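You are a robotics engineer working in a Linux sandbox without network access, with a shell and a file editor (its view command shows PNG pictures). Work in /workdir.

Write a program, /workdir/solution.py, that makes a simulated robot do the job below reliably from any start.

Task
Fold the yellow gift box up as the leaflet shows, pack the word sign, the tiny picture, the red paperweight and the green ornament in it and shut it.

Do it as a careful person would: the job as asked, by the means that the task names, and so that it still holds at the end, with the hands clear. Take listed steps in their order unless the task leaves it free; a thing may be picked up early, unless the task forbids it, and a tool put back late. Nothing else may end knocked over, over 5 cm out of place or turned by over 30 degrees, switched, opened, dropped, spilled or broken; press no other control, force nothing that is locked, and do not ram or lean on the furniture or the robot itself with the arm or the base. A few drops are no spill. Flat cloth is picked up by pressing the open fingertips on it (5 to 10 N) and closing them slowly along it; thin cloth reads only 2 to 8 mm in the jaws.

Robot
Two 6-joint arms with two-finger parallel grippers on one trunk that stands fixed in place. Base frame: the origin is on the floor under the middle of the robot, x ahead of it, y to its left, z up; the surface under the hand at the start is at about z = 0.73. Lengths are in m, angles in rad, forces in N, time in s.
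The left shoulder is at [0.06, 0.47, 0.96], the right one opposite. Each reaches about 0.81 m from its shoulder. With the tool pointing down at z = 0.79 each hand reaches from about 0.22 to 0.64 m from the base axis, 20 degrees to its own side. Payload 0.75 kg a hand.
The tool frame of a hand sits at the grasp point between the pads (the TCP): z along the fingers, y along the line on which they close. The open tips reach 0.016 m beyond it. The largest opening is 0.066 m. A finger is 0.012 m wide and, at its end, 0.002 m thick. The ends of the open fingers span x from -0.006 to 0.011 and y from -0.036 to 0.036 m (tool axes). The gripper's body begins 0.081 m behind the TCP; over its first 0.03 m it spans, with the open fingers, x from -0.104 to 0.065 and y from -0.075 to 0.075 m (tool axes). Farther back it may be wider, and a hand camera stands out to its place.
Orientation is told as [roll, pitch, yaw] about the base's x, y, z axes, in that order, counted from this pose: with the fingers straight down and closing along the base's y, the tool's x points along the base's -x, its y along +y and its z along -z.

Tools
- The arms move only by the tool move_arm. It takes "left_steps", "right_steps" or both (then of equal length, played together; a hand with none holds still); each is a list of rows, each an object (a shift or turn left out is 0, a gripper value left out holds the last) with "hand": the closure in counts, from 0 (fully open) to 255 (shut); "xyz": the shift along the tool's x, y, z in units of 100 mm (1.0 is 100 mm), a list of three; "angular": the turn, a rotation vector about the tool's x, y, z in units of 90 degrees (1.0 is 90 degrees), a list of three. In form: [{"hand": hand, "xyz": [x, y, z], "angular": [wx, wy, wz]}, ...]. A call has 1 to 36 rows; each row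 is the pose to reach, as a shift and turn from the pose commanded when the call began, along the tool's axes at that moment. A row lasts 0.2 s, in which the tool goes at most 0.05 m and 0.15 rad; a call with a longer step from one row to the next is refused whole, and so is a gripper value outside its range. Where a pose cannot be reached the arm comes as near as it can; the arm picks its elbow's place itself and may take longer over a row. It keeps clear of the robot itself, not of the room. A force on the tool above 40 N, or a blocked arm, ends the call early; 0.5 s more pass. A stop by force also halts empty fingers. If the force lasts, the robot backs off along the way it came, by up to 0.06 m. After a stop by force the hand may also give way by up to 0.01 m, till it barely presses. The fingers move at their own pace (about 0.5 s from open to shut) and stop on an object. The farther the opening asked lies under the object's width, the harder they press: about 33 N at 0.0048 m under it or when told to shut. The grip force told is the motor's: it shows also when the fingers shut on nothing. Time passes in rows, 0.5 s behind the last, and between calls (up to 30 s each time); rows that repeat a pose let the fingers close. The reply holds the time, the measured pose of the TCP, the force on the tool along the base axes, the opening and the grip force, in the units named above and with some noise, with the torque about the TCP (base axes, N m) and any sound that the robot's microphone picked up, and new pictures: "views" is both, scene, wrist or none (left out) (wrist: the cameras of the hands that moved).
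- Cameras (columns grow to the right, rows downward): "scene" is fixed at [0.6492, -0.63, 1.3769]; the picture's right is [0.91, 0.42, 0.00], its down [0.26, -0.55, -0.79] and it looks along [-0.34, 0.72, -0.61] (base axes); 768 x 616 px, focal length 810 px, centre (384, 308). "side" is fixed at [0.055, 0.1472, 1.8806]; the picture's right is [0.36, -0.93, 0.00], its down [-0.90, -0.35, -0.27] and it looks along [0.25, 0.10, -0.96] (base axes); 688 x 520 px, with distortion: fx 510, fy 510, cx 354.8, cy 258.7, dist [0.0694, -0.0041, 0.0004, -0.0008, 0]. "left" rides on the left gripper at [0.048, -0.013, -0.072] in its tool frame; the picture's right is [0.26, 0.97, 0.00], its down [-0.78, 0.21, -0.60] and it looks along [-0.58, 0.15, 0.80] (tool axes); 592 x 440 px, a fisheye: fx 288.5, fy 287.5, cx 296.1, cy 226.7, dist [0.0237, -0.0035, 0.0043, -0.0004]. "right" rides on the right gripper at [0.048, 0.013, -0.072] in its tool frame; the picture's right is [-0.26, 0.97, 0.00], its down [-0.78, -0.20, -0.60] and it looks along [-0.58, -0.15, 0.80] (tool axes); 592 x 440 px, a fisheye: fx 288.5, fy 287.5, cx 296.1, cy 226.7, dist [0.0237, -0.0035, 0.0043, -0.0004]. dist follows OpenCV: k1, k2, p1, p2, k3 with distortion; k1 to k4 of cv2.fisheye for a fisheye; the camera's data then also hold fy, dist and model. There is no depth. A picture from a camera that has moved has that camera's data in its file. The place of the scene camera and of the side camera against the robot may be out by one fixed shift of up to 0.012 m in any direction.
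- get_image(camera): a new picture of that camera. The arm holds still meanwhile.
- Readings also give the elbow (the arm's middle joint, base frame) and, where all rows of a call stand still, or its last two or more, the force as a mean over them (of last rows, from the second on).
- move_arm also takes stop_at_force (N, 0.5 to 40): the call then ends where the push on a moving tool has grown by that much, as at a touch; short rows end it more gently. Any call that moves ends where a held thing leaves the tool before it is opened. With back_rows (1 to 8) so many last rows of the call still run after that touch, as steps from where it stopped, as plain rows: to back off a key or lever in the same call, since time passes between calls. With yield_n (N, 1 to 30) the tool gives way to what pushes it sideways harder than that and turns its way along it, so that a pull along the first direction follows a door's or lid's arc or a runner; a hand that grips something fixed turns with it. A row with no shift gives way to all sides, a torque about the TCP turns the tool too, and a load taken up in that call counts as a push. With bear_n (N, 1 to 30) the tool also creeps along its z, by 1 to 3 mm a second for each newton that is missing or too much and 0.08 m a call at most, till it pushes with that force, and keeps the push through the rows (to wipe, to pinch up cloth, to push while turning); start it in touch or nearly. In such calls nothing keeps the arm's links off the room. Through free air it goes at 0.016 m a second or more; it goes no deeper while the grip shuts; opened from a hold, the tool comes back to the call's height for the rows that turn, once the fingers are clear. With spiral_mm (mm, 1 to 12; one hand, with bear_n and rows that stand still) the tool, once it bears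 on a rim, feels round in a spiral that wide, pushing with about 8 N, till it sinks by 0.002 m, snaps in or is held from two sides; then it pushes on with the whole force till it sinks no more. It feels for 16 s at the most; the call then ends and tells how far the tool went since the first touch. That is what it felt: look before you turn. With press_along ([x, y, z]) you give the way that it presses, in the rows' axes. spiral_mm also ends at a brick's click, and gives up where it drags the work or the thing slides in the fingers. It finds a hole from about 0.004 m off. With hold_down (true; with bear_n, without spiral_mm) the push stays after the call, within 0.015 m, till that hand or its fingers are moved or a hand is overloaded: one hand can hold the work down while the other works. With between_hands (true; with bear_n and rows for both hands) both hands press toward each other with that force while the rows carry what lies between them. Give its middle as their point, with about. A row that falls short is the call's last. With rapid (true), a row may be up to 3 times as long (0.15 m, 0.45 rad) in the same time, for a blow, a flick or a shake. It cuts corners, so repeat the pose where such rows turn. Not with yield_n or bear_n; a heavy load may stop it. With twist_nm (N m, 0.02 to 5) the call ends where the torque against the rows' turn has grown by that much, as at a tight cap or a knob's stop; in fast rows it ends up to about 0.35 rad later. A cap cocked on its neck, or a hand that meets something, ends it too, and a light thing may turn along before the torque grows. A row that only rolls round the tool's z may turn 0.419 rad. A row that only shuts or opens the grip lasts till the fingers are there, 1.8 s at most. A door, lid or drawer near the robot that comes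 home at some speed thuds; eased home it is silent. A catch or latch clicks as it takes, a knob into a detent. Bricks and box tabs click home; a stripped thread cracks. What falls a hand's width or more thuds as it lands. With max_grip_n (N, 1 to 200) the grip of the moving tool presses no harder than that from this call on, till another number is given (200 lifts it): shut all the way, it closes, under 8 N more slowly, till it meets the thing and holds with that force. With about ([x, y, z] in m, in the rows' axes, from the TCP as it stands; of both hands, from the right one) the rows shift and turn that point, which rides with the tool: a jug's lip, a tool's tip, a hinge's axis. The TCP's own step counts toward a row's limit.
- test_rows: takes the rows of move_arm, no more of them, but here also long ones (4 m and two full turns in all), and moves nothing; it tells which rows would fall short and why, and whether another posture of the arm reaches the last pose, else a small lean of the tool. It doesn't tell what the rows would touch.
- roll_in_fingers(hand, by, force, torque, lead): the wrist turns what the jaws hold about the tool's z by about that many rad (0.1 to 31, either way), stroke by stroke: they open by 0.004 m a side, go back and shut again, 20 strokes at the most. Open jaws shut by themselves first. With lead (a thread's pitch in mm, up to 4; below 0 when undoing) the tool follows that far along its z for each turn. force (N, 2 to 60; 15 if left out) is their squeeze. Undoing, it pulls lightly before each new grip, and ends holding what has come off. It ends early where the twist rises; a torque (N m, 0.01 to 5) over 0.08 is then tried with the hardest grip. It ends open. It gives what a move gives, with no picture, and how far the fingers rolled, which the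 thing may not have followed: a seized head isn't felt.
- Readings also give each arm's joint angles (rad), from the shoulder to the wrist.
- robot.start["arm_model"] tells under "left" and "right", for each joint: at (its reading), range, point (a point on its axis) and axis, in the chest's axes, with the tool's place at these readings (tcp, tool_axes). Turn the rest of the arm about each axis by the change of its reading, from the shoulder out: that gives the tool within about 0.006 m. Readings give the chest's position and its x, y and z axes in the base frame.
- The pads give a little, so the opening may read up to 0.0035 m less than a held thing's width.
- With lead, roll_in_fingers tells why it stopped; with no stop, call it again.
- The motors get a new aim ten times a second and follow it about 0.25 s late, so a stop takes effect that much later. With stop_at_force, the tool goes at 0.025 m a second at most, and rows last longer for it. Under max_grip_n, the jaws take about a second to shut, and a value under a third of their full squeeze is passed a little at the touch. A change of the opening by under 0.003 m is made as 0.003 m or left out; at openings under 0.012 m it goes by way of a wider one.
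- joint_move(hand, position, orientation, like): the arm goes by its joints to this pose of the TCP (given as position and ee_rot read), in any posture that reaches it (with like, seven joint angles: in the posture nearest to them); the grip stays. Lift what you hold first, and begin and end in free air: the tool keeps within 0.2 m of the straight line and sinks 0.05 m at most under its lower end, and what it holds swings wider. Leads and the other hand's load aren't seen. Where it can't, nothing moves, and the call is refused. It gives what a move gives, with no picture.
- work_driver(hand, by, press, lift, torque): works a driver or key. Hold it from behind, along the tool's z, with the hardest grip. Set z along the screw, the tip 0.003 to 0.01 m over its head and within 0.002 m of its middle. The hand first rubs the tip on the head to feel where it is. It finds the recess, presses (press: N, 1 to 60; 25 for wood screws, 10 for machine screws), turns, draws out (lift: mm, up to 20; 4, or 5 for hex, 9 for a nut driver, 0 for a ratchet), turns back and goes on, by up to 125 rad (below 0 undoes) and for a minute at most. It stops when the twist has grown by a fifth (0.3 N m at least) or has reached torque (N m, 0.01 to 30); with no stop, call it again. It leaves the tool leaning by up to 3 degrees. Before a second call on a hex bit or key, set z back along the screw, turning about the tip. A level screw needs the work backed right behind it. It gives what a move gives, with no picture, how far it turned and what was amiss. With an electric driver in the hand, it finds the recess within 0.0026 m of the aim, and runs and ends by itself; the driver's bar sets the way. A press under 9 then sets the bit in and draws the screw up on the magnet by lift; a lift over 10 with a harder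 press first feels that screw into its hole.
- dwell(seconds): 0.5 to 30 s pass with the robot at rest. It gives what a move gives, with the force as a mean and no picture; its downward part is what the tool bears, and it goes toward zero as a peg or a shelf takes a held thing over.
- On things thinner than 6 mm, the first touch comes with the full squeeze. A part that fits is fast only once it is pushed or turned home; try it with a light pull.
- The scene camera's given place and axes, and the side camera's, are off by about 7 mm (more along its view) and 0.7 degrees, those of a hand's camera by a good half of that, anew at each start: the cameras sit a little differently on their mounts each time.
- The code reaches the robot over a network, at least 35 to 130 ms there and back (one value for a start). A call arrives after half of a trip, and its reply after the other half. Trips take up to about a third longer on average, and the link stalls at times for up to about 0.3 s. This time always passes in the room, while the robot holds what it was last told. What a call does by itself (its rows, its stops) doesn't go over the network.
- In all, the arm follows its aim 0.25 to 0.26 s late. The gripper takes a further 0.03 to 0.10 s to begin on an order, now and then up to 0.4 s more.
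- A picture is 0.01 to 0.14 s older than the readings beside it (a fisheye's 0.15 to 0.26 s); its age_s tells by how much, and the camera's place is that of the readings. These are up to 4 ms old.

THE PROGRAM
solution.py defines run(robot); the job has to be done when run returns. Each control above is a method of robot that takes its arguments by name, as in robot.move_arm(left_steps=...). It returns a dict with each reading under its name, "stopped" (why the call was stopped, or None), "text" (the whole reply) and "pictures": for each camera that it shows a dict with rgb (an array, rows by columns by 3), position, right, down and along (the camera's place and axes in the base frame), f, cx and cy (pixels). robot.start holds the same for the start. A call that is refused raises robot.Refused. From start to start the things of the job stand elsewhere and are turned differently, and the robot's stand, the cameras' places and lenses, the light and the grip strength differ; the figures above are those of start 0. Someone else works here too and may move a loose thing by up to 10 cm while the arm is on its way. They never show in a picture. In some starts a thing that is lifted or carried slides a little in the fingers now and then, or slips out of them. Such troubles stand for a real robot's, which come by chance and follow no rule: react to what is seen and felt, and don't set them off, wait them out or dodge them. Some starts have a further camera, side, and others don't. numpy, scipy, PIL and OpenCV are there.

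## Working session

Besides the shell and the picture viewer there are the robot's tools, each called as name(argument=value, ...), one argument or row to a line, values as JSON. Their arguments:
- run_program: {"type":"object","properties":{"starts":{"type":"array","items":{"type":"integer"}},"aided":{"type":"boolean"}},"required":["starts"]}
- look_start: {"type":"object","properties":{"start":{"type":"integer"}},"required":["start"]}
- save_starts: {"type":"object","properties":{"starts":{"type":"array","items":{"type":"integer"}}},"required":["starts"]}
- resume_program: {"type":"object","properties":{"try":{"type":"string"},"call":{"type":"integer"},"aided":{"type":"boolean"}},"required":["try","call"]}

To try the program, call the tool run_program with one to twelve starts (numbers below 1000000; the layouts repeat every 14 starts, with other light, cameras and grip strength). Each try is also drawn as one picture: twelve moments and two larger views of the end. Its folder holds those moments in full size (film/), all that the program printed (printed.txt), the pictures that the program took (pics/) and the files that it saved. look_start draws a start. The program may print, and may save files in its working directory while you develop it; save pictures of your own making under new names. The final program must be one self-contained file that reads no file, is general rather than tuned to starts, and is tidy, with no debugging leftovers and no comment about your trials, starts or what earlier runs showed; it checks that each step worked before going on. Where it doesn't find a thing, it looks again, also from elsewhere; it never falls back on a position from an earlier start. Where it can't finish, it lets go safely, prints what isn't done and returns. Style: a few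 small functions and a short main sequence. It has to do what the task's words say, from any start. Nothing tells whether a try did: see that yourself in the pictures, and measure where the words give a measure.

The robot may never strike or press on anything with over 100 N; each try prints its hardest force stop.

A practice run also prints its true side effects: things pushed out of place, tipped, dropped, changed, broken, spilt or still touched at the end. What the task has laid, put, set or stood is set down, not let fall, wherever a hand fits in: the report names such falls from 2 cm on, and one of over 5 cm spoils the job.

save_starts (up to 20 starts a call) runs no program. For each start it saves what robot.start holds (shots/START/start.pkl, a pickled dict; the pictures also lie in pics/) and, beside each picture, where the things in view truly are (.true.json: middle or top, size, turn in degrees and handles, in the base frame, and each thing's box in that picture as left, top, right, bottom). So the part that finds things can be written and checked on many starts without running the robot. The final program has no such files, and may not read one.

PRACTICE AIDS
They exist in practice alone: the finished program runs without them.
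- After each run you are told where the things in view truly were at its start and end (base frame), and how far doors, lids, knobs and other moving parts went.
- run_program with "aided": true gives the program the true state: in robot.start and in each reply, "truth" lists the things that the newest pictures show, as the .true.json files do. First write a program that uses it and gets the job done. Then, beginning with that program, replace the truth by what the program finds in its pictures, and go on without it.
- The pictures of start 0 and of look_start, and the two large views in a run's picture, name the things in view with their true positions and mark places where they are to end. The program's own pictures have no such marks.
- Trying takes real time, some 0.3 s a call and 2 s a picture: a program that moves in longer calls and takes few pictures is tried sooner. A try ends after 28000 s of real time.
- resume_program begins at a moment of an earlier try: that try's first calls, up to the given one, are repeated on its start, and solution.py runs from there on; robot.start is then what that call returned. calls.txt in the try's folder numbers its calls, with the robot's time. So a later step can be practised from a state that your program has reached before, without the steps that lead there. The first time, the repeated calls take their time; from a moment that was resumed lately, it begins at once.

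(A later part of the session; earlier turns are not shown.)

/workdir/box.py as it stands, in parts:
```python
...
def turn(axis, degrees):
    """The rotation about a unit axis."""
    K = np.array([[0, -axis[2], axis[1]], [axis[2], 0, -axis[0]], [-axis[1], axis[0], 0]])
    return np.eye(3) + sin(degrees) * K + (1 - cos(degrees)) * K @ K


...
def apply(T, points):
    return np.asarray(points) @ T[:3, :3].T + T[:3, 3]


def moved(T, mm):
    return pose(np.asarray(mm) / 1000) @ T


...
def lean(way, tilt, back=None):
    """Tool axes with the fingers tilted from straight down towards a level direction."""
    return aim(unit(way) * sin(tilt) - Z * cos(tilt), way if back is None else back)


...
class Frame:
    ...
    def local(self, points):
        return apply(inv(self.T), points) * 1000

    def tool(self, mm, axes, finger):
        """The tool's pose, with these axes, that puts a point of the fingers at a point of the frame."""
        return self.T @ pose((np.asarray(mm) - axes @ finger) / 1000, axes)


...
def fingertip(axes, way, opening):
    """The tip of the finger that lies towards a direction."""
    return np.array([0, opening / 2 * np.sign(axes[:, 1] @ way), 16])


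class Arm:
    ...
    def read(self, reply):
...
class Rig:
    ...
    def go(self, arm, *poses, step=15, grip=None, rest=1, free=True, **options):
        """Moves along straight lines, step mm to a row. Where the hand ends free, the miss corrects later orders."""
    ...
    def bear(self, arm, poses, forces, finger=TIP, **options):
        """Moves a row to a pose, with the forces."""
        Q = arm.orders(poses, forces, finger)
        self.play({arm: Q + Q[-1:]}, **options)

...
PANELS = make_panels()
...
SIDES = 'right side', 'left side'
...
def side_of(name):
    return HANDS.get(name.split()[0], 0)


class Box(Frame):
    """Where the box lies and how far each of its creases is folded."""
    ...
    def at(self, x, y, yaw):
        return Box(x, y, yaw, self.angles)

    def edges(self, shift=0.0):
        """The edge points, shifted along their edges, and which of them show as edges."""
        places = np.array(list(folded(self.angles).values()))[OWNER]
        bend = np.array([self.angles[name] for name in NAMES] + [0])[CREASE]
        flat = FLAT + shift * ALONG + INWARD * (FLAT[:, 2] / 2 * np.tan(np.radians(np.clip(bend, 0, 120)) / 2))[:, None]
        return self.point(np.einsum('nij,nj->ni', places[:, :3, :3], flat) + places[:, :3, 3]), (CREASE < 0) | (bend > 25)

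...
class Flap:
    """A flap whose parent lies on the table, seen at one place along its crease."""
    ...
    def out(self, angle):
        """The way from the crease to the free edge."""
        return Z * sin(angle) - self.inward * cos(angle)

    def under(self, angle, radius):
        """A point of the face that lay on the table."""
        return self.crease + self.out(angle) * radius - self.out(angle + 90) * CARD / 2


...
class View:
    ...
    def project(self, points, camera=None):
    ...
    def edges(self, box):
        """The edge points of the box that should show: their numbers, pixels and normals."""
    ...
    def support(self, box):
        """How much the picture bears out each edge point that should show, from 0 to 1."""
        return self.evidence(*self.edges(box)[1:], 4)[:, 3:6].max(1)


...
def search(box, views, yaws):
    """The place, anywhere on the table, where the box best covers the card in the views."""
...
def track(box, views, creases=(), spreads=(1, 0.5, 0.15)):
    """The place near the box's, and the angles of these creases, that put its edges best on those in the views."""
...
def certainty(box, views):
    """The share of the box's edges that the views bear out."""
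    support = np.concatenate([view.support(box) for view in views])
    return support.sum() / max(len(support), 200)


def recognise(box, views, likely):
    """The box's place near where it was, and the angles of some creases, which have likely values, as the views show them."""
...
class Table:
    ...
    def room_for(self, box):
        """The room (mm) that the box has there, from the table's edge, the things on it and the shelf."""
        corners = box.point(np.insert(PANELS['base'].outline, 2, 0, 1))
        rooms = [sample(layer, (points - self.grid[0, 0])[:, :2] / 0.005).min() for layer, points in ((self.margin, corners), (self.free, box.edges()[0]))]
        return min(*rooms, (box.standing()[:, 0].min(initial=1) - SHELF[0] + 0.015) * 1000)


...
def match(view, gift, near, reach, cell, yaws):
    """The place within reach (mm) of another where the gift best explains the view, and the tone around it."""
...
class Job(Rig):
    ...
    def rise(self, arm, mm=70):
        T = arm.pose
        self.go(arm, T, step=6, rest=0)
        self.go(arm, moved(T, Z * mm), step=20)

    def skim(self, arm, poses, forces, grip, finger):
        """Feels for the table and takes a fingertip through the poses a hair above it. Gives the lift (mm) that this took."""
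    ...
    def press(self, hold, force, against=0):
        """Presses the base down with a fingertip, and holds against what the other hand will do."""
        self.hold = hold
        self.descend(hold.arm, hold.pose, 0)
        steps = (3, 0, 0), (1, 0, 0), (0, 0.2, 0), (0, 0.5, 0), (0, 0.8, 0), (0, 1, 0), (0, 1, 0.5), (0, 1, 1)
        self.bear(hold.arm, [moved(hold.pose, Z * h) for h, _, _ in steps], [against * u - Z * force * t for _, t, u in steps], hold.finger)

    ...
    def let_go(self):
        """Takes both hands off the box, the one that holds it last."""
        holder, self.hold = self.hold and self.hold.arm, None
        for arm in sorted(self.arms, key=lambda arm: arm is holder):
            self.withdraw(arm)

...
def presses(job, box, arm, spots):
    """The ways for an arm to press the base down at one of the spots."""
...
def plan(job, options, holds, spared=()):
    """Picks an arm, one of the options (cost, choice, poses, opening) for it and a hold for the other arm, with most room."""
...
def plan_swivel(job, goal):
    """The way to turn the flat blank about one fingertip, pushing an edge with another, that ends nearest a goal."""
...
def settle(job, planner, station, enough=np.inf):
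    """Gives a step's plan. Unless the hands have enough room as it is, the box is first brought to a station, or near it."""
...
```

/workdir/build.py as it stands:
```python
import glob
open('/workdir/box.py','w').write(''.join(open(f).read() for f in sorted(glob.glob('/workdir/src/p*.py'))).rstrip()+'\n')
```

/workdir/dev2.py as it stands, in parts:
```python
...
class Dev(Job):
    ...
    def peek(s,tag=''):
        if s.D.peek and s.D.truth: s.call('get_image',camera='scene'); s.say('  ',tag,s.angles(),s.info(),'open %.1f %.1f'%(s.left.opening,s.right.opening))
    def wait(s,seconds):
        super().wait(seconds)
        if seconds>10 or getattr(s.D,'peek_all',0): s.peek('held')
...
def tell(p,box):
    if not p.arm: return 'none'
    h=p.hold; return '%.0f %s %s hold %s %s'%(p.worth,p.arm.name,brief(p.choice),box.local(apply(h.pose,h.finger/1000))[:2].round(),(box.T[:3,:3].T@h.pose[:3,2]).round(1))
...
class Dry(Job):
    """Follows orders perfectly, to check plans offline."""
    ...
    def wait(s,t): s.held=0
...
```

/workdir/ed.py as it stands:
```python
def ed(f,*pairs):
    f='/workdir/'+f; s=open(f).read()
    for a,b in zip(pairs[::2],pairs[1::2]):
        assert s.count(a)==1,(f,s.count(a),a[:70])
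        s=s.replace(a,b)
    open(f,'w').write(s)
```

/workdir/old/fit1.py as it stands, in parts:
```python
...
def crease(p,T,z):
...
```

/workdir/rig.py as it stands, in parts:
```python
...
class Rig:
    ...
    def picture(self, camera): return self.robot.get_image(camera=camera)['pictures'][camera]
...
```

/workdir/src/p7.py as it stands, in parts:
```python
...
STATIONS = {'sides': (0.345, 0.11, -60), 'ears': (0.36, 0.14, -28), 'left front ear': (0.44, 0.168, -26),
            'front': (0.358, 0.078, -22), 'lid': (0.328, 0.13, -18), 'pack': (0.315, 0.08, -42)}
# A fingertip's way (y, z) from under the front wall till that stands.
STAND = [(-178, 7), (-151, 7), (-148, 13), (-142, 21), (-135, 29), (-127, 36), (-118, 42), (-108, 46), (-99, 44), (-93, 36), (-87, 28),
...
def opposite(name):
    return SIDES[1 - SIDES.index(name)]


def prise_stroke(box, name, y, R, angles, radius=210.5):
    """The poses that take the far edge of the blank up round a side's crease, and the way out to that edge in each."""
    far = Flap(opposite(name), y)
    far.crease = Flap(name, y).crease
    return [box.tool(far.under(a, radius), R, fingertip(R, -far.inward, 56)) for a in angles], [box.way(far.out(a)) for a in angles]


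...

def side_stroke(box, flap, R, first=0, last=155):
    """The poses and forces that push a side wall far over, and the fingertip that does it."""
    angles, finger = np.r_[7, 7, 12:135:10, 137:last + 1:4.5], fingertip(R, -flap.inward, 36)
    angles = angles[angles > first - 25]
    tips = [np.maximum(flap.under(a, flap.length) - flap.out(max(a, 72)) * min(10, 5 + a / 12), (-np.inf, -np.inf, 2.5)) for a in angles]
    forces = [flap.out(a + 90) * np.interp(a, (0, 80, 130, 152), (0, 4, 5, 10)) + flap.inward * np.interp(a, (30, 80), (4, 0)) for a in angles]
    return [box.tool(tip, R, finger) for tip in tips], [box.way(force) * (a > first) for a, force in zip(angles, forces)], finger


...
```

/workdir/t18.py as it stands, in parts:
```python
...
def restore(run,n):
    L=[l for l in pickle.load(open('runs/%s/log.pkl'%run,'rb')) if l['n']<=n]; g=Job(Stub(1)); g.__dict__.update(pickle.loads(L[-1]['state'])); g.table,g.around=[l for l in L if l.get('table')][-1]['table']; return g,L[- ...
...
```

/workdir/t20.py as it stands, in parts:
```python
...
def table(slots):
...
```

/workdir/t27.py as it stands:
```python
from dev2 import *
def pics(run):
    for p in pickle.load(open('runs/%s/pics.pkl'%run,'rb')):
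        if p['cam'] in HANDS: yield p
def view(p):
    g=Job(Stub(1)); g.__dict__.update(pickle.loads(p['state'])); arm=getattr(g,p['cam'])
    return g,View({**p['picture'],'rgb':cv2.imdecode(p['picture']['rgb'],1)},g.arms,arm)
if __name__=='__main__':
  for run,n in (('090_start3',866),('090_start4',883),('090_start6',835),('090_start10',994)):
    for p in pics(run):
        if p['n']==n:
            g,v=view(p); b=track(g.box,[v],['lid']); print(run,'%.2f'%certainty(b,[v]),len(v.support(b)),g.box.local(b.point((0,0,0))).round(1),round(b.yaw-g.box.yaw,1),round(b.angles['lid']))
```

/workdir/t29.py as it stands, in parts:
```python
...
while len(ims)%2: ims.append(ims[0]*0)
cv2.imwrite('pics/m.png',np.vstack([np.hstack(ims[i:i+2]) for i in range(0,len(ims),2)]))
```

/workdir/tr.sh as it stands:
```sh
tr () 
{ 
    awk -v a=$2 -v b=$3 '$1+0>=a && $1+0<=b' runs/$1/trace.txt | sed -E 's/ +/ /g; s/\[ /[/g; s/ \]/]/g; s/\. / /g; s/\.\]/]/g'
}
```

```bash
cd /workdir; cat > t31.py <<'E'
import re,glob
for d in sorted(glob.glob('runs/09[12]_start*')):
    T=open(d+'/trace.txt').read().split('== prise_side')
    for t in T[1:]:
        m=re.search(r'settle (\d+) (\w+) (\S+?),\[(.*?)\]x\S+,False',t)
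        if not m: continue
        rows=[l for l in t[m.end():].split('seen')[0].split('\n') if re.match(r'\d+ [lr] r[45] ',l) and ' o 5' in l]
        o=''
        for l in rows[-11:]:
            n=[float(x) for x in re.findall(r'-?\d+\.?\d*',l.split(' ',3)[3])]; tip=max(n[:3],n[3:6],key=lambda p:abs(p[0])); o+=' %.0f:%.1f'%(tip[2],n[10])
        s=re.search(r'seen (\S+) (\S+) (\S+) \(.*?\) (.*?) views',t[m.end():])
        print(d[5:],m.group(2)[0],m.group(3),s.group(1,2,3),o,'|',s.group(4))
E
python3 t31.py | tr -d "',"
```

```text
092_start1 l 50 (0.298 0.101 -46.6)  -0:5.4 4:2.9 7:3.6 17:3.1 32:3.1 53:0.1 73:0.0 94:0.0 119:0.0 134:0.0 18:0.0 | LS 0/1 RS 0/0
092_start1 l 50 (0.298 0.103 -46.4)  -0:5.2 3:3.8 7:3.9 17:2.5 31:2.9 51:0.0 72:0.0 93:0.1 118:0.0 134:0.0 17:0.1 | LS 0/1 RS 1/-0
092_start1 l 50 (0.298 0.102 -46.4)  -0:4.3 2:4.6 8:3.1 18:3.0 32:3.4 52:0.0 73:0.1 94:0.1 119:0.0 134:0.1 18:0.1 | LS 1/1 RS 0/-0
092_start1 l 50 (0.298 0.104 -46.2)  0:3.9 3:3.6 8:3.4 17:3.0 32:3.2 53:0.1 73:0.0 95:0.1 119:0.1 136:0.0 17:0.1 | LS 1/1 RS 1/0
092_start1 l 50 (0.298 0.104 -46.2)  -0:3.6 3:5.1 8:3.8 18:2.4 32:2.9 52:0.1 73:0.0 94:0.1 118:0.0 134:0.1 18:0.2 | LS -1/1 RS 1/-0
092_start1 l 50 (0.299 0.105 -46.0)  -0:4.3 4:4.3 8:4.7 18:2.9 33:2.3 52:0.0 73:0.1 94:0.1 119:0.0 135:0.1 18:0.1 | LS 0/1 RS 1/0
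092_start1 l 50 (0.298 0.106 -46.0)  -0:4.7 3:3.9 8:3.4 17:3.4 32:2.9 52:0.0 72:0.1 94:0.0 119:0.1 134:0.1 16:0.1 | LS -0/1 RS -0/-0
092_start11 l 0 (0.380 0.068 -59.8)  -1:2.5 3:3.7 7:3.7 17:2.8 32:2.3 48:3.3 69:2.6 90:2.4 118:0.0 131:0.0 17:0.1 | LS 2/1 RS 10/8
092_start11 r 0 (0.370 0.094 -67.9)  -0:4.4 4:2.6 7:4.7 17:3.2 33:3.5 49:2.6 70:2.8 94:1.2 114:2.0 129:1.0 12:0.0 | LS 16/14 RS 15/12
092_start12 l -25 (0.382 0.165 -31.6)  -1:4.4 1:4.3 5:2.8 17:3.8 31:2.1 48:2.5 68:3.0 91:3.2 116:0.1 134:0.1 16:0.1 | LS 2/1 RS 6/7
092_start12 l -25 (0.379 0.164 -32.4)  -1:4.9 3:3.1 6:3.2 17:4.4 33:1.4 48:2.8 72:2.0 91:2.2 118:1.2 133:1.7 15:0.1 | LS 0/0 RS 14/13
092_start12 r -25 (0.363 0.104 -64.8)  2:4.3 8:3.1 13:2.8 22:2.8 40:2.7 54:2.2 73:2.2 96:1.4 112:0.6 126:0.6 20:0.0 | LS 20/18 RS 26/22
092_start14 l 0 (0.354 0.099 -52.9)  0:3.3 5:4.5 9:3.8 19:3.3 34:2.7 50:1.9 72:2.8 92:2.5 117:2.3 132:2.4 19:0.0 | LS 1/0 RS 13/11
092_start14 r -25 (0.354 0.096 -54.2)  1:4.4 8:3.1 13:3.3 22:3.6 38:3.6 52:2.6 72:1.5 91:0.4 112:0.9 126:1.1 19:0.1 | LS 22/20 RS 22/20
092_start16 l 0 (0.348 0.113 -53.6)  0:4.4 2:3.9 7:3.6 16:2.3 32:3.8 48:2.7 69:3.4 92:2.8 117:3.4 133:3.5 17:0.0 | LS -1/0 RS 11/12
092_start19 l 0 (0.327 -0.022 -89.1)  -0:3.6 3:4.2 7:3.2 17:3.7 32:2.5 49:2.8 71:0.0 92:0.0 116:0.0 132:0.0 17:0.1 | LS -1/0 RS -0/0
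092_start19 l 0 (0.328 -0.020 -89.4)  -0:3.6 5:4.0 9:4.2 19:3.6 33:2.9 49:2.5 73:0.1 94:0.2 117:0.1 133:0.1 18:0.1 | LS -1/0 RS -1/0
092_start19 l 0 (0.327 -0.020 -89.1)  -0:3.6 2:3.9 7:3.5 16:2.8 30:3.1 48:2.9 67:3.4 90:2.8 115:3.2 131:4.0 14:0.1 | LS -2/0 RS 11/11
092_start19 r 0 (0.326 -0.019 -89.3)  0:4.5 4:2.1 9:2.1 20:3.2 35:2.1 50:1.6 70:1.3 90:0.8 113:1.1 130:0.5 17:0.1 | LS 13/15 RS 16/16
092_start21 l 0 (0.358 0.197 -55.5)  0:4.4 4:3.5 8:4.3 18:4.0 33:2.1 49:2.9 71:4.2 92:2.7 118:2.6 133:3.7 16:0.1 | LS 0/-0 RS 9/12
092_start22 l 0 (0.379 0.163 -83.9)  0:3.0 4:3.6 9:3.9 20:3.9 34:3.3 49:3.8 71:3.2 93:0.0 118:0.1 136:0.1 18:0.0 | LS -1/1 RS 6/5
092_start22 l 0 (0.378 0.162 -84.0)  -0:3.7 4:3.0 9:2.4 18:3.8 33:3.1 47:3.7 71:3.1 92:2.6 117:1.8 133:0.9 17:0.1 | LS 1/1 RS 18/15
092_start23 l -25 (0.401 0.143 -38.1)  -0:4.0 4:4.6 8:4.1 18:3.4 33:2.6 49:2.6 70:2.4 93:2.0 119:0.0 135:0.0 17:0.0 | LS -0/1 RS 7/8
092_start23 l -25 (0.400 0.141 -38.6)  -0:4.4 4:3.8 8:3.8 18:2.3 33:3.1 50:2.0 72:2.1 94:1.3 118:0.9 132:1.8 15:0.0 | LS -0/0 RS 12/12
092_start24 l 0 (0.385 0.080 -34.0)  0:3.2 3:4.1 8:4.0 17:2.5 32:3.3 48:3.5 70:3.5 91:2.9 117:0.1 132:0.2 16:0.0 | LS 1/1 RS 8/8
092_start24 l 0 (0.385 0.079 -34.5)  0:3.0 4:3.0 9:2.6 20:2.8 34:2.5 51:2.8 71:2.1 93:1.5 116:0.8 131:1.3 16:0.0 | LS -0/0 RS 13/12
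```

```bash
cd /workdir
cp src/p7.py p7_092.bak; python3 - <<'E'
from ed import ed
s=open('src/p7.py').read()
a=s.index('def prise_stroke'); b=s.index('def side_stroke')
new='''def prise_stroke(box, name, y, flip, hand, angles):
    """The poses that take the far edge of the blank up round a side's crease, and the fingertip's corner that does it."""
    far, way = Flap(opposite(name), y), PANELS[name].way
    far.crease, poses = Flap(name, y).crease, []
    corner = fingertip(lean(way, 0, Y * flip), -way, 56) + X * 6 * flip * hand * side_of(name)
    for a in angles:
        tilt, cant, swing, radius = (np.interp(a, *np.transpose(PRISE)[[0, k]]) for k in (1, 2, 3, 4))
        R = turn(Z, swing * hand) @ turn(way, -cant * hand) @ lean(way, tilt, Y * flip)
        poses.append(box.tool(far.under(a, radius), R, corner))
    return poses, [box.way(far.out(a)) for a in angles], corner


def plan_prise(job, box, name):
    plans = []
    for y in (0, -25, 25, -50, 50):
        options = [(abs(y) / 25, (y, *choice), prise_stroke(box, name, y, *choice, (0, 5, 6, 8, 24, 40))[0], 56)
                   for choice in product((1, -1), repeat=2)]
        plans.append(plan(job, options, lambda arm: presses(job, box, arm, [(102 * side_of(name), y)])))
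        if plans[-1].worth > 20:
            break
    return max(plans, key=lambda found: found.worth)


def prise_side(job, name, tried):
    """Holds a side down and opens the rest of the blank like a book, so that the side stays a little up afterwards.

    One corner of a fingertip pushes on the far edge and lifts it by friction; then the other corner steps under it.
    """
    _, arm, choice, hold = settle(job, lambda box: plan_prise(job, box, name), STATIONS['sides'], 17)
    angles = np.r_[[0] * 7, 0:3:0.3, 3:4:0.5, 4:6:0.1, 6:8:0.25, 8:41:2]
    poses, ways, corner = prise_stroke(job.box, name, *choice, angles)
    seating = np.r_[1.5, 3, 6, 6, 4, 2, 1, [0] * len(angles)]
    forces = [Z * (min(a, 0.8) - press) - way * np.interp(a, (6, 8), (5, 2)) for a, way, press in zip(angles, ways, seating)]
    job.press(hold, 20, against=ways[0] * 3)
    nearing = [moved(poses[0], ways[0] * mm) for mm in np.r_[np.linspace(8, 0, 4), 0, 0]]
    lift = job.skim(arm, nearing, [forces[7] * share for share in (0, 0, 0.2, 0.6, 1)], 56, corner)
    poses, more = [moved(T, Z * (lift - 1)) for T in poses], 0
    for part in np.array_split(range(len(poses)), 16):
        job.bear(arm, [poses[i] for i in part], [forces[i] - ways[i] * more * (angles[i] < 6) for i in part], corner)
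        job.peek('a %.1f' % angles[part[-1]])
        if arm.squeeze > 0.4 or angles[part[0]] == 0:
            more = np.clip(more + 2.5 - arm.squeeze, -2, 5)
    job.wait(8)
    job.bear(arm, poses[:-17:-2], forces[:-17:-2], corner)
    job.go(arm, moved(arm.pose, ways[0] * 25), step=5, rest=0)
    job.rise(arm, 50)
    job.let_go()


'''
s=s[:a]+new+s[b:]
s=s.replace("# A fingertip's way (y, z) from under","# How a fingertip steps under the blank's edge: the blank's angle, the finger's tilt, cant and swing, and its distance from the crease.\nPRISE = [(0, 7, 0, 12, 210.5), (4, 7, 0, 12, 210.5), (5, 18, 20, 12, 210.5), (6, 30, 20, -15, 210.5), (8, 30, 0, 0, 204.5)]\n# A fingertip's way (y, z) from under")
open('src/p7.py','w').write(s)
E
python3 build.py; cat > t32.py <<'E'
from dev2 import *
for name in SIDES:
  for flip,hand in product((1,-1),repeat=2):
    b=Box(0,0,0,{}); P,W,c=prise_stroke(b,name,0,flip,hand,(0,5,6,8))
    print(name,flip,hand,[ (b.local(apply(T,c*(-1,1,1)/1000))-b.local(apply(T,c/1000))).round(1) for T in P], b.local(apply(P[0],c*(1,-1,1)/1000)).round())
g=Dry(0)
for n in range(14):
    try: g=Dry(n)
    except Exception as e: continue
    st=g.box.at(*STATIONS['sides'])
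    print(n,'%.3f %.3f %.0f'%(g.box.x,g.box.y,g.box.yaw),*['%-42s'%tell(plan_prise(g,b,name),b)[:22] for b in (g.box,st) for name in SIDES])
E
python3 t32.py | sed -E 's/ +/ /g'; sed -n '120,150p' dev2.py; cat t9.py
```

```text
right side 1 1 [array([-2.5, 11.7, 0. ]), array([-2.3, 11. , -4.1]), array([ 2.9, 10.9, -4.1]), array([ 0., 12., 0.])] [-71. 12. 7.]
right side 1 -1 [array([ -2.5, -11.7, 0. ]), array([ -2.3, -11. , -4.1]), array([ 2.9, -10.9, -4.1]), array([ 0., -12., 0.])] [-71. -12. 7.]
right side -1 1 [array([-2.5, 11.7, 0. ]), array([-2.3, 11. , -4.1]), array([ 2.9, 10.9, -4.1]), array([ 0., 12., 0.])] [-71. 12. 7.]
right side -1 -1 [array([ -2.5, -11.7, 0. ]), array([ -2.3, -11. , -4.1]), array([ 2.9, -10.9, -4.1]), array([ 0., -12., 0.])] [-71. -12. 7.]
left side 1 1 [array([ 2.5, -11.7, 0. ]), array([ 2.3, -11. , -4.1]), array([ -2.9, -10.9, -4.1]), array([ 0., -12., 0.])] [ 71. -12. 7.]
left side 1 -1 [array([ 2.5, 11.7, 0. ]), array([ 2.3, 11. , -4.1]), array([-2.9, 10.9, -4.1]), array([ 0., 12., 0.])] [71. 12. 7.]
left side -1 1 [array([ 2.5, -11.7, 0. ]), array([ 2.3, -11. , -4.1]), array([ -2.9, -10.9, -4.1]), array([ 0., -12., 0.])] [ 71. -12. 7.]
left side -1 -1 [array([ 2.5, 11.7, 0. ]), array([ 2.3, 11. , -4.1]), array([-2.9, 10.9, -4.1]), array([ 0., 12., 0.])] [71. 12. 7.]
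0 0.323 0.122 -17 none 2 left 50,1,-1 hold [- 27 left 25,1,1 hold [1 21 right 0,1,1 hold [- 
2 0.308 0.102 -35 none none 27 left 25,1,1 hold [1 21 right 0,1,1 hold [- 
3 0.287 0.108 -30 none none 27 left 25,1,1 hold [1 21 right 0,1,1 hold [- 
4 0.306 0.159 -33 none none 27 left 25,1,1 hold [1 21 right 0,1,1 hold [- 
5 0.327 -0.025 -89 29 left 0,1,1 hold [10 22 right 0,1,-1 hold [ 27 left 25,1,1 hold [1 21 right 0,1,1 hold [- 
6 0.338 0.175 -9 none 4 left 0,1,-1 hold [-1 27 left 25,1,1 hold [1 21 right 0,1,1 hold [- 
7 0.356 0.200 -56 25 left 0,1,1 hold [10 none 27 left 25,1,1 hold [1 21 right 0,1,1 hold [- 
8 0.379 0.158 -84 28 left 0,1,1 hold [10 28 right -50,1,1 hold 27 left 25,1,1 hold [1 21 right 0,1,1 hold [- 
9 0.401 0.174 -21 none none 27 left 25,1,1 hold [1 21 right 0,1,1 hold [- 
10 0.386 0.079 -34 none none 27 left 25,1,1 hold [1 21 right 0,1,1 hold [- 
11 0.379 0.066 -59 23 left 25,1,1 hold [1 22 right -50,1,1 hold 27 left 25,1,1 hold [1 21 right 0,1,1 hold [- 
13 0.364 0.205 -74 27 left 0,1,1 hold [10 none 27 left 25,1,1 hold [1 21 right 0,1,1 hold [- 
        free=[a for a in s.arms if not s.hold or a is not s.hold.arm]; spot=np.mean([PANELS[name].outline.mean(0) for name in expected or ['base']], 0) / 2
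        for arm,way in zip(free*2,LOOKS[:2]):
            try: s.look(arm,s.box.point((*spot,20)),*way)
            except Trouble as t: print('   look:',t)
            if len(free)>1: s.park(arm)
        s.box=s.box.bent(expected)
from dev2 import *
from multiprocessing import Pool
import io,contextlib
TG={}
def f(n):
    g=Dry(n); t=time.time(); o=io.StringIO(); keep=dict(B.__dict__)
    import json,glob
    for fn in sorted(glob.glob('shots/%d/pics/*.true.json'%n)):
        J=json.load(open(fn)); J=J if isinstance(J,list) else J.get('things',J)
        for x in J:
            if x['name'] in GIFTS: TG[x['name']]=Place(x['centre'][0]+.004,x['centre'][1]+.004,x['yaw'],BOARD,1)
    def find(job,name,near): job.gifts.setdefault(name,TG[name]); job.gifts[name].score=1; job.look(job.right,near.point((0,0,20)),.15,20,0,0)
    B.find_gift=find; B.spot_gift=lambda v,gift,p,r:p; B.track=lambda b,*a:b; B.certainty=lambda *a:1
    pp=B.plan_pack
    def plan_pack(job,name):
        r=pp(job,name); job.held=GIFTS[name].width; r[0] or print(name,'NONE',end=';'); r[0] and print(name.split()[1][:4],r[0].name[0],r[1][:3,2].round(1),(job.box.T[:3,:3].T@r[2][:3,:3])[:,1:].T.round(1).ravel(),end=';'); return r
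    B.plan_pack=plan_pack
    g.say=lambda *a:print(*a,end=';'); 
    traced(g,'settle',lambda r,a:'%.3f %.3f %.0f %s'%(g.box.x,g.box.y,g.box.yaw,(tell(r,g.box).replace('array','').replace(' ','')[:int(os.environ.get('W',3))] if r.hold else ''))); traced(g,'carry',lambda r,a:''); traced(g,'plan_swivel',lambda r,a:'%.0f %s piv %s to %.3f %.3f %.0f push %s'%(r.worth,r.arm.name,g.box.local(apply(r.hold.pose,r.hold.finger/1000))[:2].round(),r.choice[0][-1].x,r.choice[0][-1].y,r.choice[0][-1].yaw,g.box.local(r.choice[1][0][:3,3]).round()))
    B.PACKED=lambda:setattr(g,'box',Box(*STATIONS['pack'],{'front':89,'top':80,'inner':99,'left side':88,'right side':88,'left front ear':90,'right front ear':90,'left back ear':97,'right back ear':97,'back':6,'lid':4,'tuck':62,'left wing':98,'right wing':98}))
    with contextlib.redirect_stdout(o):
        try: exec(sys.argv[1],B.__dict__,dict(g=g))
        except Exception as e: print('FAILED',repr(e),[(f.name,f.lineno) for f in traceback.extract_tb(e.__traceback__)])
    B.__dict__.update(keep)
    return '%d: %s calls %d near %.0f t %.0f'%(n,o.getvalue().replace('  settle',''),g.calls,g.near,time.time()-t)
if __name__=='__main__':
    for r in Pool(2).map(f,eval(sys.argv[2])): print(r)
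```

```bash
cd /workdir; grep -A32 "prise_side left side: call 158" runs/092_start23/log.txt | grep "seen\|TROU" | cut -c1-70; grep -A3 "call 551" runs/092_start23/log.txt | cut -c1-100; cat > t33.py <<'E'
from t18 import *
for n in (158,196,235,272):
    g,l=restore('092_start23',n); b=g.box
    shifts = product((0, -15, 15, -30, 30), (0, 15, -15, 30, -30), (0, 7, -7, 14, -14)); station=STATIONS['sides']
    goals = [(norm((x, y, 2.5 * yaw)), b.at(*np.add(station, (x / 1000, y / 1000, yaw)))) for x, y, yaw in shifts]
    goals.sort(key=lambda option: option[0] + 3 * max(0, 15 - g.table.room_for(option[1])))
    goal=goals[0][1]; f=plan_swivel(g,goal); e=f.choice[0][-1]
    print('%.3f %.3f %.0f room %.0f goal %.3f %.3f %.0f room %.0f -> %.3f %.3f %.0f'%(b.x,b.y,b.yaw,g.table.room_for(b),goal.x,goal.y,goal.yaw,g.table.room_for(goal),e.x,e.y,e.yaw),f.arm.name,b.local(apply(f.hold.pose,f.hold.finger/1000)).round(),b.local(f.choice[1][0][:3,3]).round())
E
python3 t33.py; ls runs/092_start23/film | head -3
```

```text
  seen 0.400 0.142 -38.9 (0.392 0.140 -38.0 tilt 0)  views 2 cert 0.85
  seen 0.400 0.141 -39.1 (0.392 0.140 -39.0 tilt 0)  views 2 cert 0.87
  seen 0.400 0.139 -39.8 (0.392 0.138 -39.0 tilt 0)  views 2 cert 0.89
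  seen 0.399 0.139 -40.1 (0.391 0.137 -40.0 tilt 0)  views 2 cert 0.87
  seen 0.399 0.138 -40.5 (0.391 0.137 -40.0 tilt 0)  views 2 cert 0.88
  TROUBLE there is no place where both hands reach the box [('prise_si
  seen 0.399 0.137 -40.5 (0.391 0.137 -40.0 tilt 0) LS 0/-0 RS 12/12 v
  seen 0.400 0.137 -40.4 (0.392 0.136 -40.0 tilt 0)  views 2 cert 0.87
  seen 0.399 0.137 -40.6 (0.391 0.136 -40.0 tilt 0)  views 2 cert 0.88
  seen 0.399 0.136 -41.0 (0.391 0.135 -41.0 tilt 0)  views 2 cert 0.88
  seen 0.398 0.135 -41.8 (0.390 0.135 -41.0 tilt 0)  views 2 cert 0.87
  seen 0.397 0.135 -42.0 (0.389 0.134 -41.0 tilt 0)  views 2 cert 0.88
  TROUBLE there is no place where both hands reach the box [('prise_si
  seen 0.397 0.135 -42.0 (0.389 0.134 -41.0 tilt 0) LS -0/0 RS 12/13 v
  seen 0.377 0.129 -53.0 (0.369 0.128 -52.0 tilt 0)  views 2 cert 0.89
  seen 0.376 0.128 -53.4 (0.369 0.127 -53.0 tilt 0) LS 13/12 RS 17/17 
  seen 0.397 0.135 -42.0 (0.389 0.134 -41.0 tilt 0) LS -0/0 RS 12/13 views 2 cert 0.88 call 551
== prise_side left side: call 551, 1198 s, real 936 (moves 733 pics 47)
== swivel : call 551, 1198 s, real 936 (moves 733 pics 47)
  seen 0.377 0.129 -53.0 (0.369 0.128 -52.0 tilt 0)  views 2 cert 0.89 call 588
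  settle 22 right -25,[-0.5  0.2 -0.9]x+0,True hold [-102.  -25.] [ 0.2  0.  -1. ]
  seen 0.376 0.128 -53.4 (0.369 0.127 -53.0 tilt 0) LS 13/12 RS 17/17 views 2 cert 0.86 call 633
0.400 0.141 -39 room 35 goal 0.345 0.110 -60 room 47 -> 0.363 0.112 -65 right [-105.    0.    3.] [  90. -138.   16.]
0.400 0.142 -39 room 35 goal 0.345 0.110 -60 room 47 -> 0.363 0.112 -65 right [-105.    0.    3.] [  90. -138.   16.]
0.400 0.141 -39 room 35 goal 0.345 0.110 -60 room 47 -> 0.363 0.112 -65 right [-105.    0.    3.] [  90. -138.   16.]
0.400 0.139 -40 room 35 goal 0.345 0.110 -60 room 47 -> 0.362 0.111 -66 right [-105.    0.    3.] [  90. -138.   16.]
00_0s.png
01_111s.png
02_219s.png
```

```bash
cd /workdir; . ./tr.sh; tr 092_start23 159 188 | cut -c1-110; echo; tr 092_start23 40 60 | cut -c1-110; grep -h -A1 "== swivel" runs/09[02]_start*/log.txt | grep -c seen
```

```text
159 l r11 [-99.9 4.1 77.6] F [1 -0 3] o 0.0 g 22.1 miss [-0 1.1 -1.3]
160 l r7 [-99.8 2.4 22.8] F [1 1 4] o 0.0 g 22.7 miss [0 -0.5 -1.1]
161 l r4 [-99.3 2.5 9] F [3 1 4] o 0.0 g 22.7 miss [0.3 -0.4 0.1]
162 l r9 [-98.6 2.6 3.6] F [-0 0 12] o 0.0 g 22.1 miss [1 -0.3 -0.3]
163 r r16 [95.8 -138.1 77] F [3 -16 2] o 0.0 g 22.7 miss [-0.2 -0.2 1.2]
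164 r r7 [96.8 -138.9 19.4] F [2 -9 3] o 0.0 g 22.3 miss [0.8 -0.9 -1.3]
165 r r4 [94.3 -138.3 4.7] F [0 -3 2] o 0.0 g 22.8 miss [-1.5 -0.3 -1]
166 r r5 [94.3 -133.7 1.4] F [-1 3 4] o 0.0 g 22.8 miss [-1.5 4 1.7]
167 r r2 [94.8 -135.5 1.6] F [2 -11 2] o 0.0 g 22.9 miss [-1.1 2.3 1.7]
168 r r2 [95.3 -135.7 1.9] F [1 -6 -1] o 0.0 g 22.6 miss [-0.6 2.2 1.6]
169 r r2 [74.1 -138.1 1.9] F [4 -16 4] o 0.0 g 22.4 miss [-11.6 -0.3 1.7]
170 r r2 [71.2 -144 2] F [-4 18 -5] o 0.0 g 22.4 miss [-9.2 1 1.5]
171 r r2 [66.4 -152.1 2.1] F [-3 18 -7] o 0.0 g 22.5 miss [-8.4 -0.2 1.3]
172 r r2 [61 -158.2 1.9] F [-3 17 -5] o 0.0 g 22.5 miss [-7.9 0.4 0.8]
173 r r2 [52.7 -165.9 0.9] F [-5 16 -7] o 0.0 g 22.7 miss [-10 -0.8 -0.5]
174 r r2 [46.4 -171.7 2.2] F [-5 16 -6] o 0.0 g 22.6 miss [-10 -0.4 0.3]
175 r r2 [41.1 -178.4 2.8] F [-5 16 -7] o 0.0 g 23.0 miss [-8.7 -1.1 0.7]
176 r r2 [35.3 -183.9 2.5] F [-5 16 -6] o 0.0 g 22.8 miss [-7.7 -1 0.6]
177 r r2 [27.5 -189.1 2.4] F [-5 16 -8] o 0.0 g 23.1 miss [-8.5 -0.6 0.4]
178 r r2 [22 -194.1 3.1] F [-5 16 -7] o 0.0 g 22.9 miss [-6.8 -0.4 1]
179 r r2 [14.6 -199.3 2.7] F [-4 11 -6] o 0.0 g 22.5 miss [-6.7 -0.7 0.9]
180 r r2 [6.7 -203.7 3.2] F [-2 6 -4] o 0.0 g 22.4 miss [-7.1 -0.5 1.5]
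181 r r2 [-1.1 -207.5 3.7] F [6 -13 3] o 0.0 g 22.7 miss [-7.2 -0.1 2.2]
182 r r4 [6.6 -209.6 7.6] F [-6 16 -6] o 0.0 g 22.5 miss [0.5 1.3 1]
183 r r1 [7.1 -208.8 8.4] F [-7 14 -6] o 0.0 g 23.1 miss [0.5 0.7 0.8]
184 r r7 [7.6 -209.4 78] F [1 -0 -6] o 0.0 g 23.0 miss [1 0.1 0.4]
185 r r5 [87.1 -138.2 79.8] F [1 0 -5] o 0.0 g 22.8 miss [-0.8 0.6 1.8]
186 r r8 [65.8 -140.4 143.5] F [8 -8 -3] o 0.0 g 22.5 miss [0.7 0.3 -0.6]
187 r r15 [342.5 -233 234.3] F [-1 9 2] o 0.0 g 22.6 miss [-2.4 -0.1 0.3]
188 l r5 [-100.3 4.9 3.6] F [-0 0 9] o 0.0 g 22.6 miss [0.1 -0.2 -0]

40 l r2 [-128.5 189.4 1.8] F [2 0 -5] o 0.0 g 22.3 miss [1.2 -0.6 -0.8]
41 l r2 [-117 189.2 3.4] F [-9 -1 3] o 0.0 g 22.6 miss [2.6 -0.7 0.9]
42 l r2 [-103.7 189.2 2.8] F [-9 -2 3] o 0.0 g 22.8 miss [0.9 -1.2 0.5]
43 l r2 [-89.3 188.8 2.7] F [-10 -0 4] o 0.0 g 22.3 miss [0.3 -1.1 0.7]
44 l r2 [-72.7 186.6 3.8] F [-10 -1 3] o 0.0 g 23.1 miss [1.8 -1.9 2]
45 l r2 [-58.6 184 3.7] F [-9 0 4] o 0.0 g 22.9 miss [1 -2.1 2.2]
46 l r2 [-44.6 181 3.6] F [-11 0 6] o 0.0 g 22.7 miss [0.4 -1.6 2.4]
47 l r2 [-30.5 177.5 3.6] F [-12 0 9] o 0.0 g 22.3 miss [0.1 -0.9 2.7]
48 l r2 [-17.1 172.5 3.6] F [-13 1 5] o 0.0 g 22.5 miss [-0.7 -0.7 3.1]
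49 l r2 [-3.2 166 3.8] F [-12 1 7] o 0.0 g 22.7 miss [-0.5 -1 3.7]
50 l r2 [9.7 158.8 3.3] F [-12 1 6] o 0.0 g 22.9 miss [-1 -1.3 3.6]
51 l r2 [22.9 150.5 3.6] F [-14 2 7] o 0.0 g 23.1 miss [-0.6 -1.7 4.1]
52 l r2 [35 143.2 3.4] F [-16 4 8] o 0.0 g 22.9 miss [-0.8 -0.5 4.3]
53 l r2 [48.4 134 3.5] F [-16 3 9] o 0.0 g 23.0 miss [0.7 -0.3 4.7]
54 l r4 [43.6 140 7.9] F [15 -1 -6] o 0.0 g 21.9 miss [1 0.4 1.4]
55 l r1 [43.7 140 8] F [13 -2 -6] o 0.0 g 22.8 miss [0 -0 0.1]
56 l r7 [44 140.5 79.9] F [6 -2 -6] o 0.0 g 23.1 miss [0.3 0.5 2]
57 l r5 [-126.8 192.2 80.5] F [1 1 -5] o 0.0 g 22.4 miss [-0.1 0.2 0.6]
58 l r8 [-92.9 192.3 140.8] F [-16 -11 -2] o 0.0 g 22.6 miss [-0.9 0.8 0.1]
59 l r19 [-218.6 21.9 233.1] F [7 6 2] o 0.0 g 22.6 miss [-2.2 0.2 -0.9]
60 r r5 [-105.3 -31.4 7.4] F [3 -3 3] o 0.0 g 22.7 miss [-1.5 2 1]
28
```

```bash
cd /workdir; for k in 11 12 14 16 19 21 22 23 24; do echo -n "$k: "; grep -A14 "== stand_front" runs/092_start$k/trace.txt | grep -m2 " r r1[23] \|>> call" | cut -c1-200| sed -E 's/ +/ /g'; done; grep -A3 "== fold_front" runs/092_start{14,19,16}/log.txt | grep settle | cut -c1-140;  . ./tr.sh; tr 092_start14 371 384 | cut -c1-150; grep -h "^379\|^ *379" runs/092_start14/calls.txt | cut -c1-300
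```

```text
11: 420 r r13 [-28.8 -69.8 36.9] F [ -1. -27. 19.] o 0.0 g 25.6 miss [ 3.6 0.5 10.6]
12: 422 r r13 [-28.6 -68.1 37.6] F [ -0. -29. 23.] o 0.0 g 23.8 miss [ 3.8 2.2 11.1]
14: 379 r r13 [-26.4 -70. 38.2] F [2. 4. 0.] o 0.0 g 0.1 miss [ 5.9 0.2 11.7]
 >> call 379 stopped in row 13 (right hand): the force on the tool passed its limit at 40 N (the readings are from after the stop); the commanded pose is now the measured one
16: 380 r r13 [-31.2 -66. 42.6] F [ -1. -26. 22.] o 0.0 g 19.3 miss [ 1.2 4.2 16.1]
19: 436 r r13 [-27.6 -71.3 37.2] F [0. 1. 1.] o 0.0 g 0.0 miss [ 4.9 -1. 10.7]
 >> call 436 stopped in row 13 (right hand): the force on the tool passed its limit at 40 N (the readings are from after the stop); the commanded pose is now the measured one
21: 400 r r13 [-29.9 -65.1 43. ] F [ -1. -27. 22.] o 0.0 g 25.8 miss [ 1.6 4.7 16.5]
22: 391 r r13 [-31.1 -68.8 37.6] F [ -3. -29. 22.] o 0.0 g 23.3 miss [ 1.3 1.5 11.1]
23: 861 r r13 [-31.1 -69.4 37.1] F [ -1. -28. 22.] o 0.0 g 23.1 miss [ 1.4 1. 10.7]
24: 428 r r13 [-26.8 -68.3 37.9] F [ -2. -30. 22.] o 0.0 g 26.1 miss [ 5.5 2. 11.5]
runs/092_start14/log.txt-  settle 20 right 0,[-0.4  0.6 -0.7]x-1,-1 hold [-87.  20.] [ 0.  -0.6 -0.8]
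runs/092_start14/log.txt-  settle 18 right 0,[-0.4  0.6 -0.7]x-1,-1 hold [-87.  20.] [ 0.  -0.6 -0.8]
runs/092_start19/log.txt-  settle 20 right 0,[-0.4  0.6 -0.7]x-1,-1 hold [-87.  20.] [ 0.  -0.6 -0.8]
runs/092_start19/log.txt-  settle 19 right 0,[-0.4  0.6 -0.7]x-1,-1 hold [-87.  20.] [ 0.  -0.6 -0.8]
runs/092_start16/log.txt-  settle 20 right 0,[-0.4  0.6 -0.7]x-1,-1 hold [-87.  20.] [ 0.  -0.6 -0.8]
371 l r6 [-88.6 22.6 46.1] [-86.7 22.6 46.2] F [7 -2 -6] o 1.9 g 29.1 miss [-0.9 -1.3 -1.6]
372 r r36 [-1.4 -217.7 64.7] F [2 2 4] o 0.0 g 21.4 miss [0.7 0.2 0.4]
373 r r1 [-1.4 -217.9 64.5] F [2 0 4] o 0.0 g 20.7 miss [0.6 0.1 0.2]
374 r r7 [-23.3 -184.8 25.3] F [-2 -6 5] o 0.0 g 21.3 miss [0.9 1.4 -0.1]
375 r r4 [-30.6 -177.4 14.6] F [-2 -6 6] o 0.0 g 21.6 miss [-0.2 0.1 -0.1]
376 r r8 [-30.8 -150.3 8.7] F [-2 -9 5] o 0.0 g 21.4 miss [1.6 -2.8 -2.4]
377 l r6 [-86.5 20.5 25.9] [-84.6 20.5 26] F [-6 3 5] o 1.9 g 28.8 miss [1.2 0.4 0]
378 l r4 [-86.3 20.5 25.3] [-84.4 20.5 25.4] F [-6 3 20] o 1.9 g 28.8 miss [1.5 0.4 -0.5]
379 l r13 [-83.3 24.1 25.6] [-81.4 24.1 25.7] F [2 2 3] o 1.9 g 29.3 miss [4.4 3.9 -0.3]
379 r r13 [-26.4 -70 38.2] F [2 4 0] o 0.0 g 0.1 miss [5.9 0.2 11.7]
380 r r5 [-26.5 -70.1 38.1] F [2 1 3] o 0.0 g 0.0 miss [-0.1 -0.1 -0.1]
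381 r r8 [-5.5 -115 84.7] F [2 8 -7] o 0.0 g 0.1 miss [-7.1 -2.9 -1.8]
382 r r33 [78.3 -375.8 233.2] F [4 7 0] o 0.0 g 0.1 miss [-4.5 -1.5 -0.8]
383 l r5 [-100.4 19.1 23.9] [-70.5 18.5 25.8] F [-1 1 4] o 30.0 g 0.0 miss [-1.4 -2.5 -0.9]
384 l r8 [-106.4 58.2 80.3] [-76.5 57.4 82.1] F [8 -3 -6] o 30.0 g 0.0 miss [-4.2 -3.2 -2.2]
379 1176.7 s move_arm
```

```bash
cd /workdir; cat > t34.py <<'E'
from t27 import *
V=[]
for p in pics('092_start14'):
    if p['n']>=824:
        g,v=view(p); V.append(v)
        if len(V)<2: continue
        s=search(g.box,V,g.box.yaw+np.arange(-60,61,4)); b=recognise(s,V,{}); t=track(g.box.at(.236,.123,-41),V)
        print(len(V),'search %.3f %.3f %.0f -> %.3f %.3f %.1f cert %.2f'%(s.x,s.y,s.yaw,b.x,b.y,b.yaw,certainty(b,V)),'true-start %.3f %.3f %.1f cert %.2f'%(t.x,t.y,t.yaw,certainty(t,V)),['%.2f'%certainty(t,[v]) for v in V])
ims=[]
for v in V[:4]:
    im=v.picture['rgb'][...,::-1].copy(); i,uv,n=v.edges(t); s=v.support(t)
    for q,w in zip(uv,s): cv2.circle(im,tuple(int(x) for x in q),0,(255*int(w<.5),0,int(255*(w>=.5))),-1)
    for z,c in ((.85,(0,255,0)),(.8,(255,255,0))):
        for q in v.project(np.array([(.175,y,z) for y in np.arange(-.4,.5,.01)])): cv2.circle(im,tuple(int(x) for x in q),1,c,-1)
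    ims.append(cv2.resize(im,(592,440)))
cv2.imwrite('pics/m.png',np.vstack([np.hstack(ims[i:i+2]) for i in range(0,len(ims),2)]))
E
python3 t34.py
```

```text
2 search 0.225 0.130 -38 -> 0.232 0.124 -40.0 cert 0.61 true-start 0.232 0.125 -40.5 cert 0.61 ['0.59', '0.62']
3 search 0.225 0.130 -38 -> 0.232 0.124 -40.0 cert 0.58 true-start 0.232 0.123 -40.0 cert 0.60 ['0.60', '0.62', '0.57']
4 search 0.230 0.130 -38 -> 0.232 0.123 -39.6 cert 0.61 true-start 0.232 0.123 -39.6 cert 0.61 ['0.55', '0.63', '0.54', '0.67']
5 search 0.225 0.130 -38 -> 0.232 0.123 -39.9 cert 0.62 true-start 0.232 0.124 -39.7 cert 0.61 ['0.55', '0.64', '0.54', '0.67', '0.62']
```

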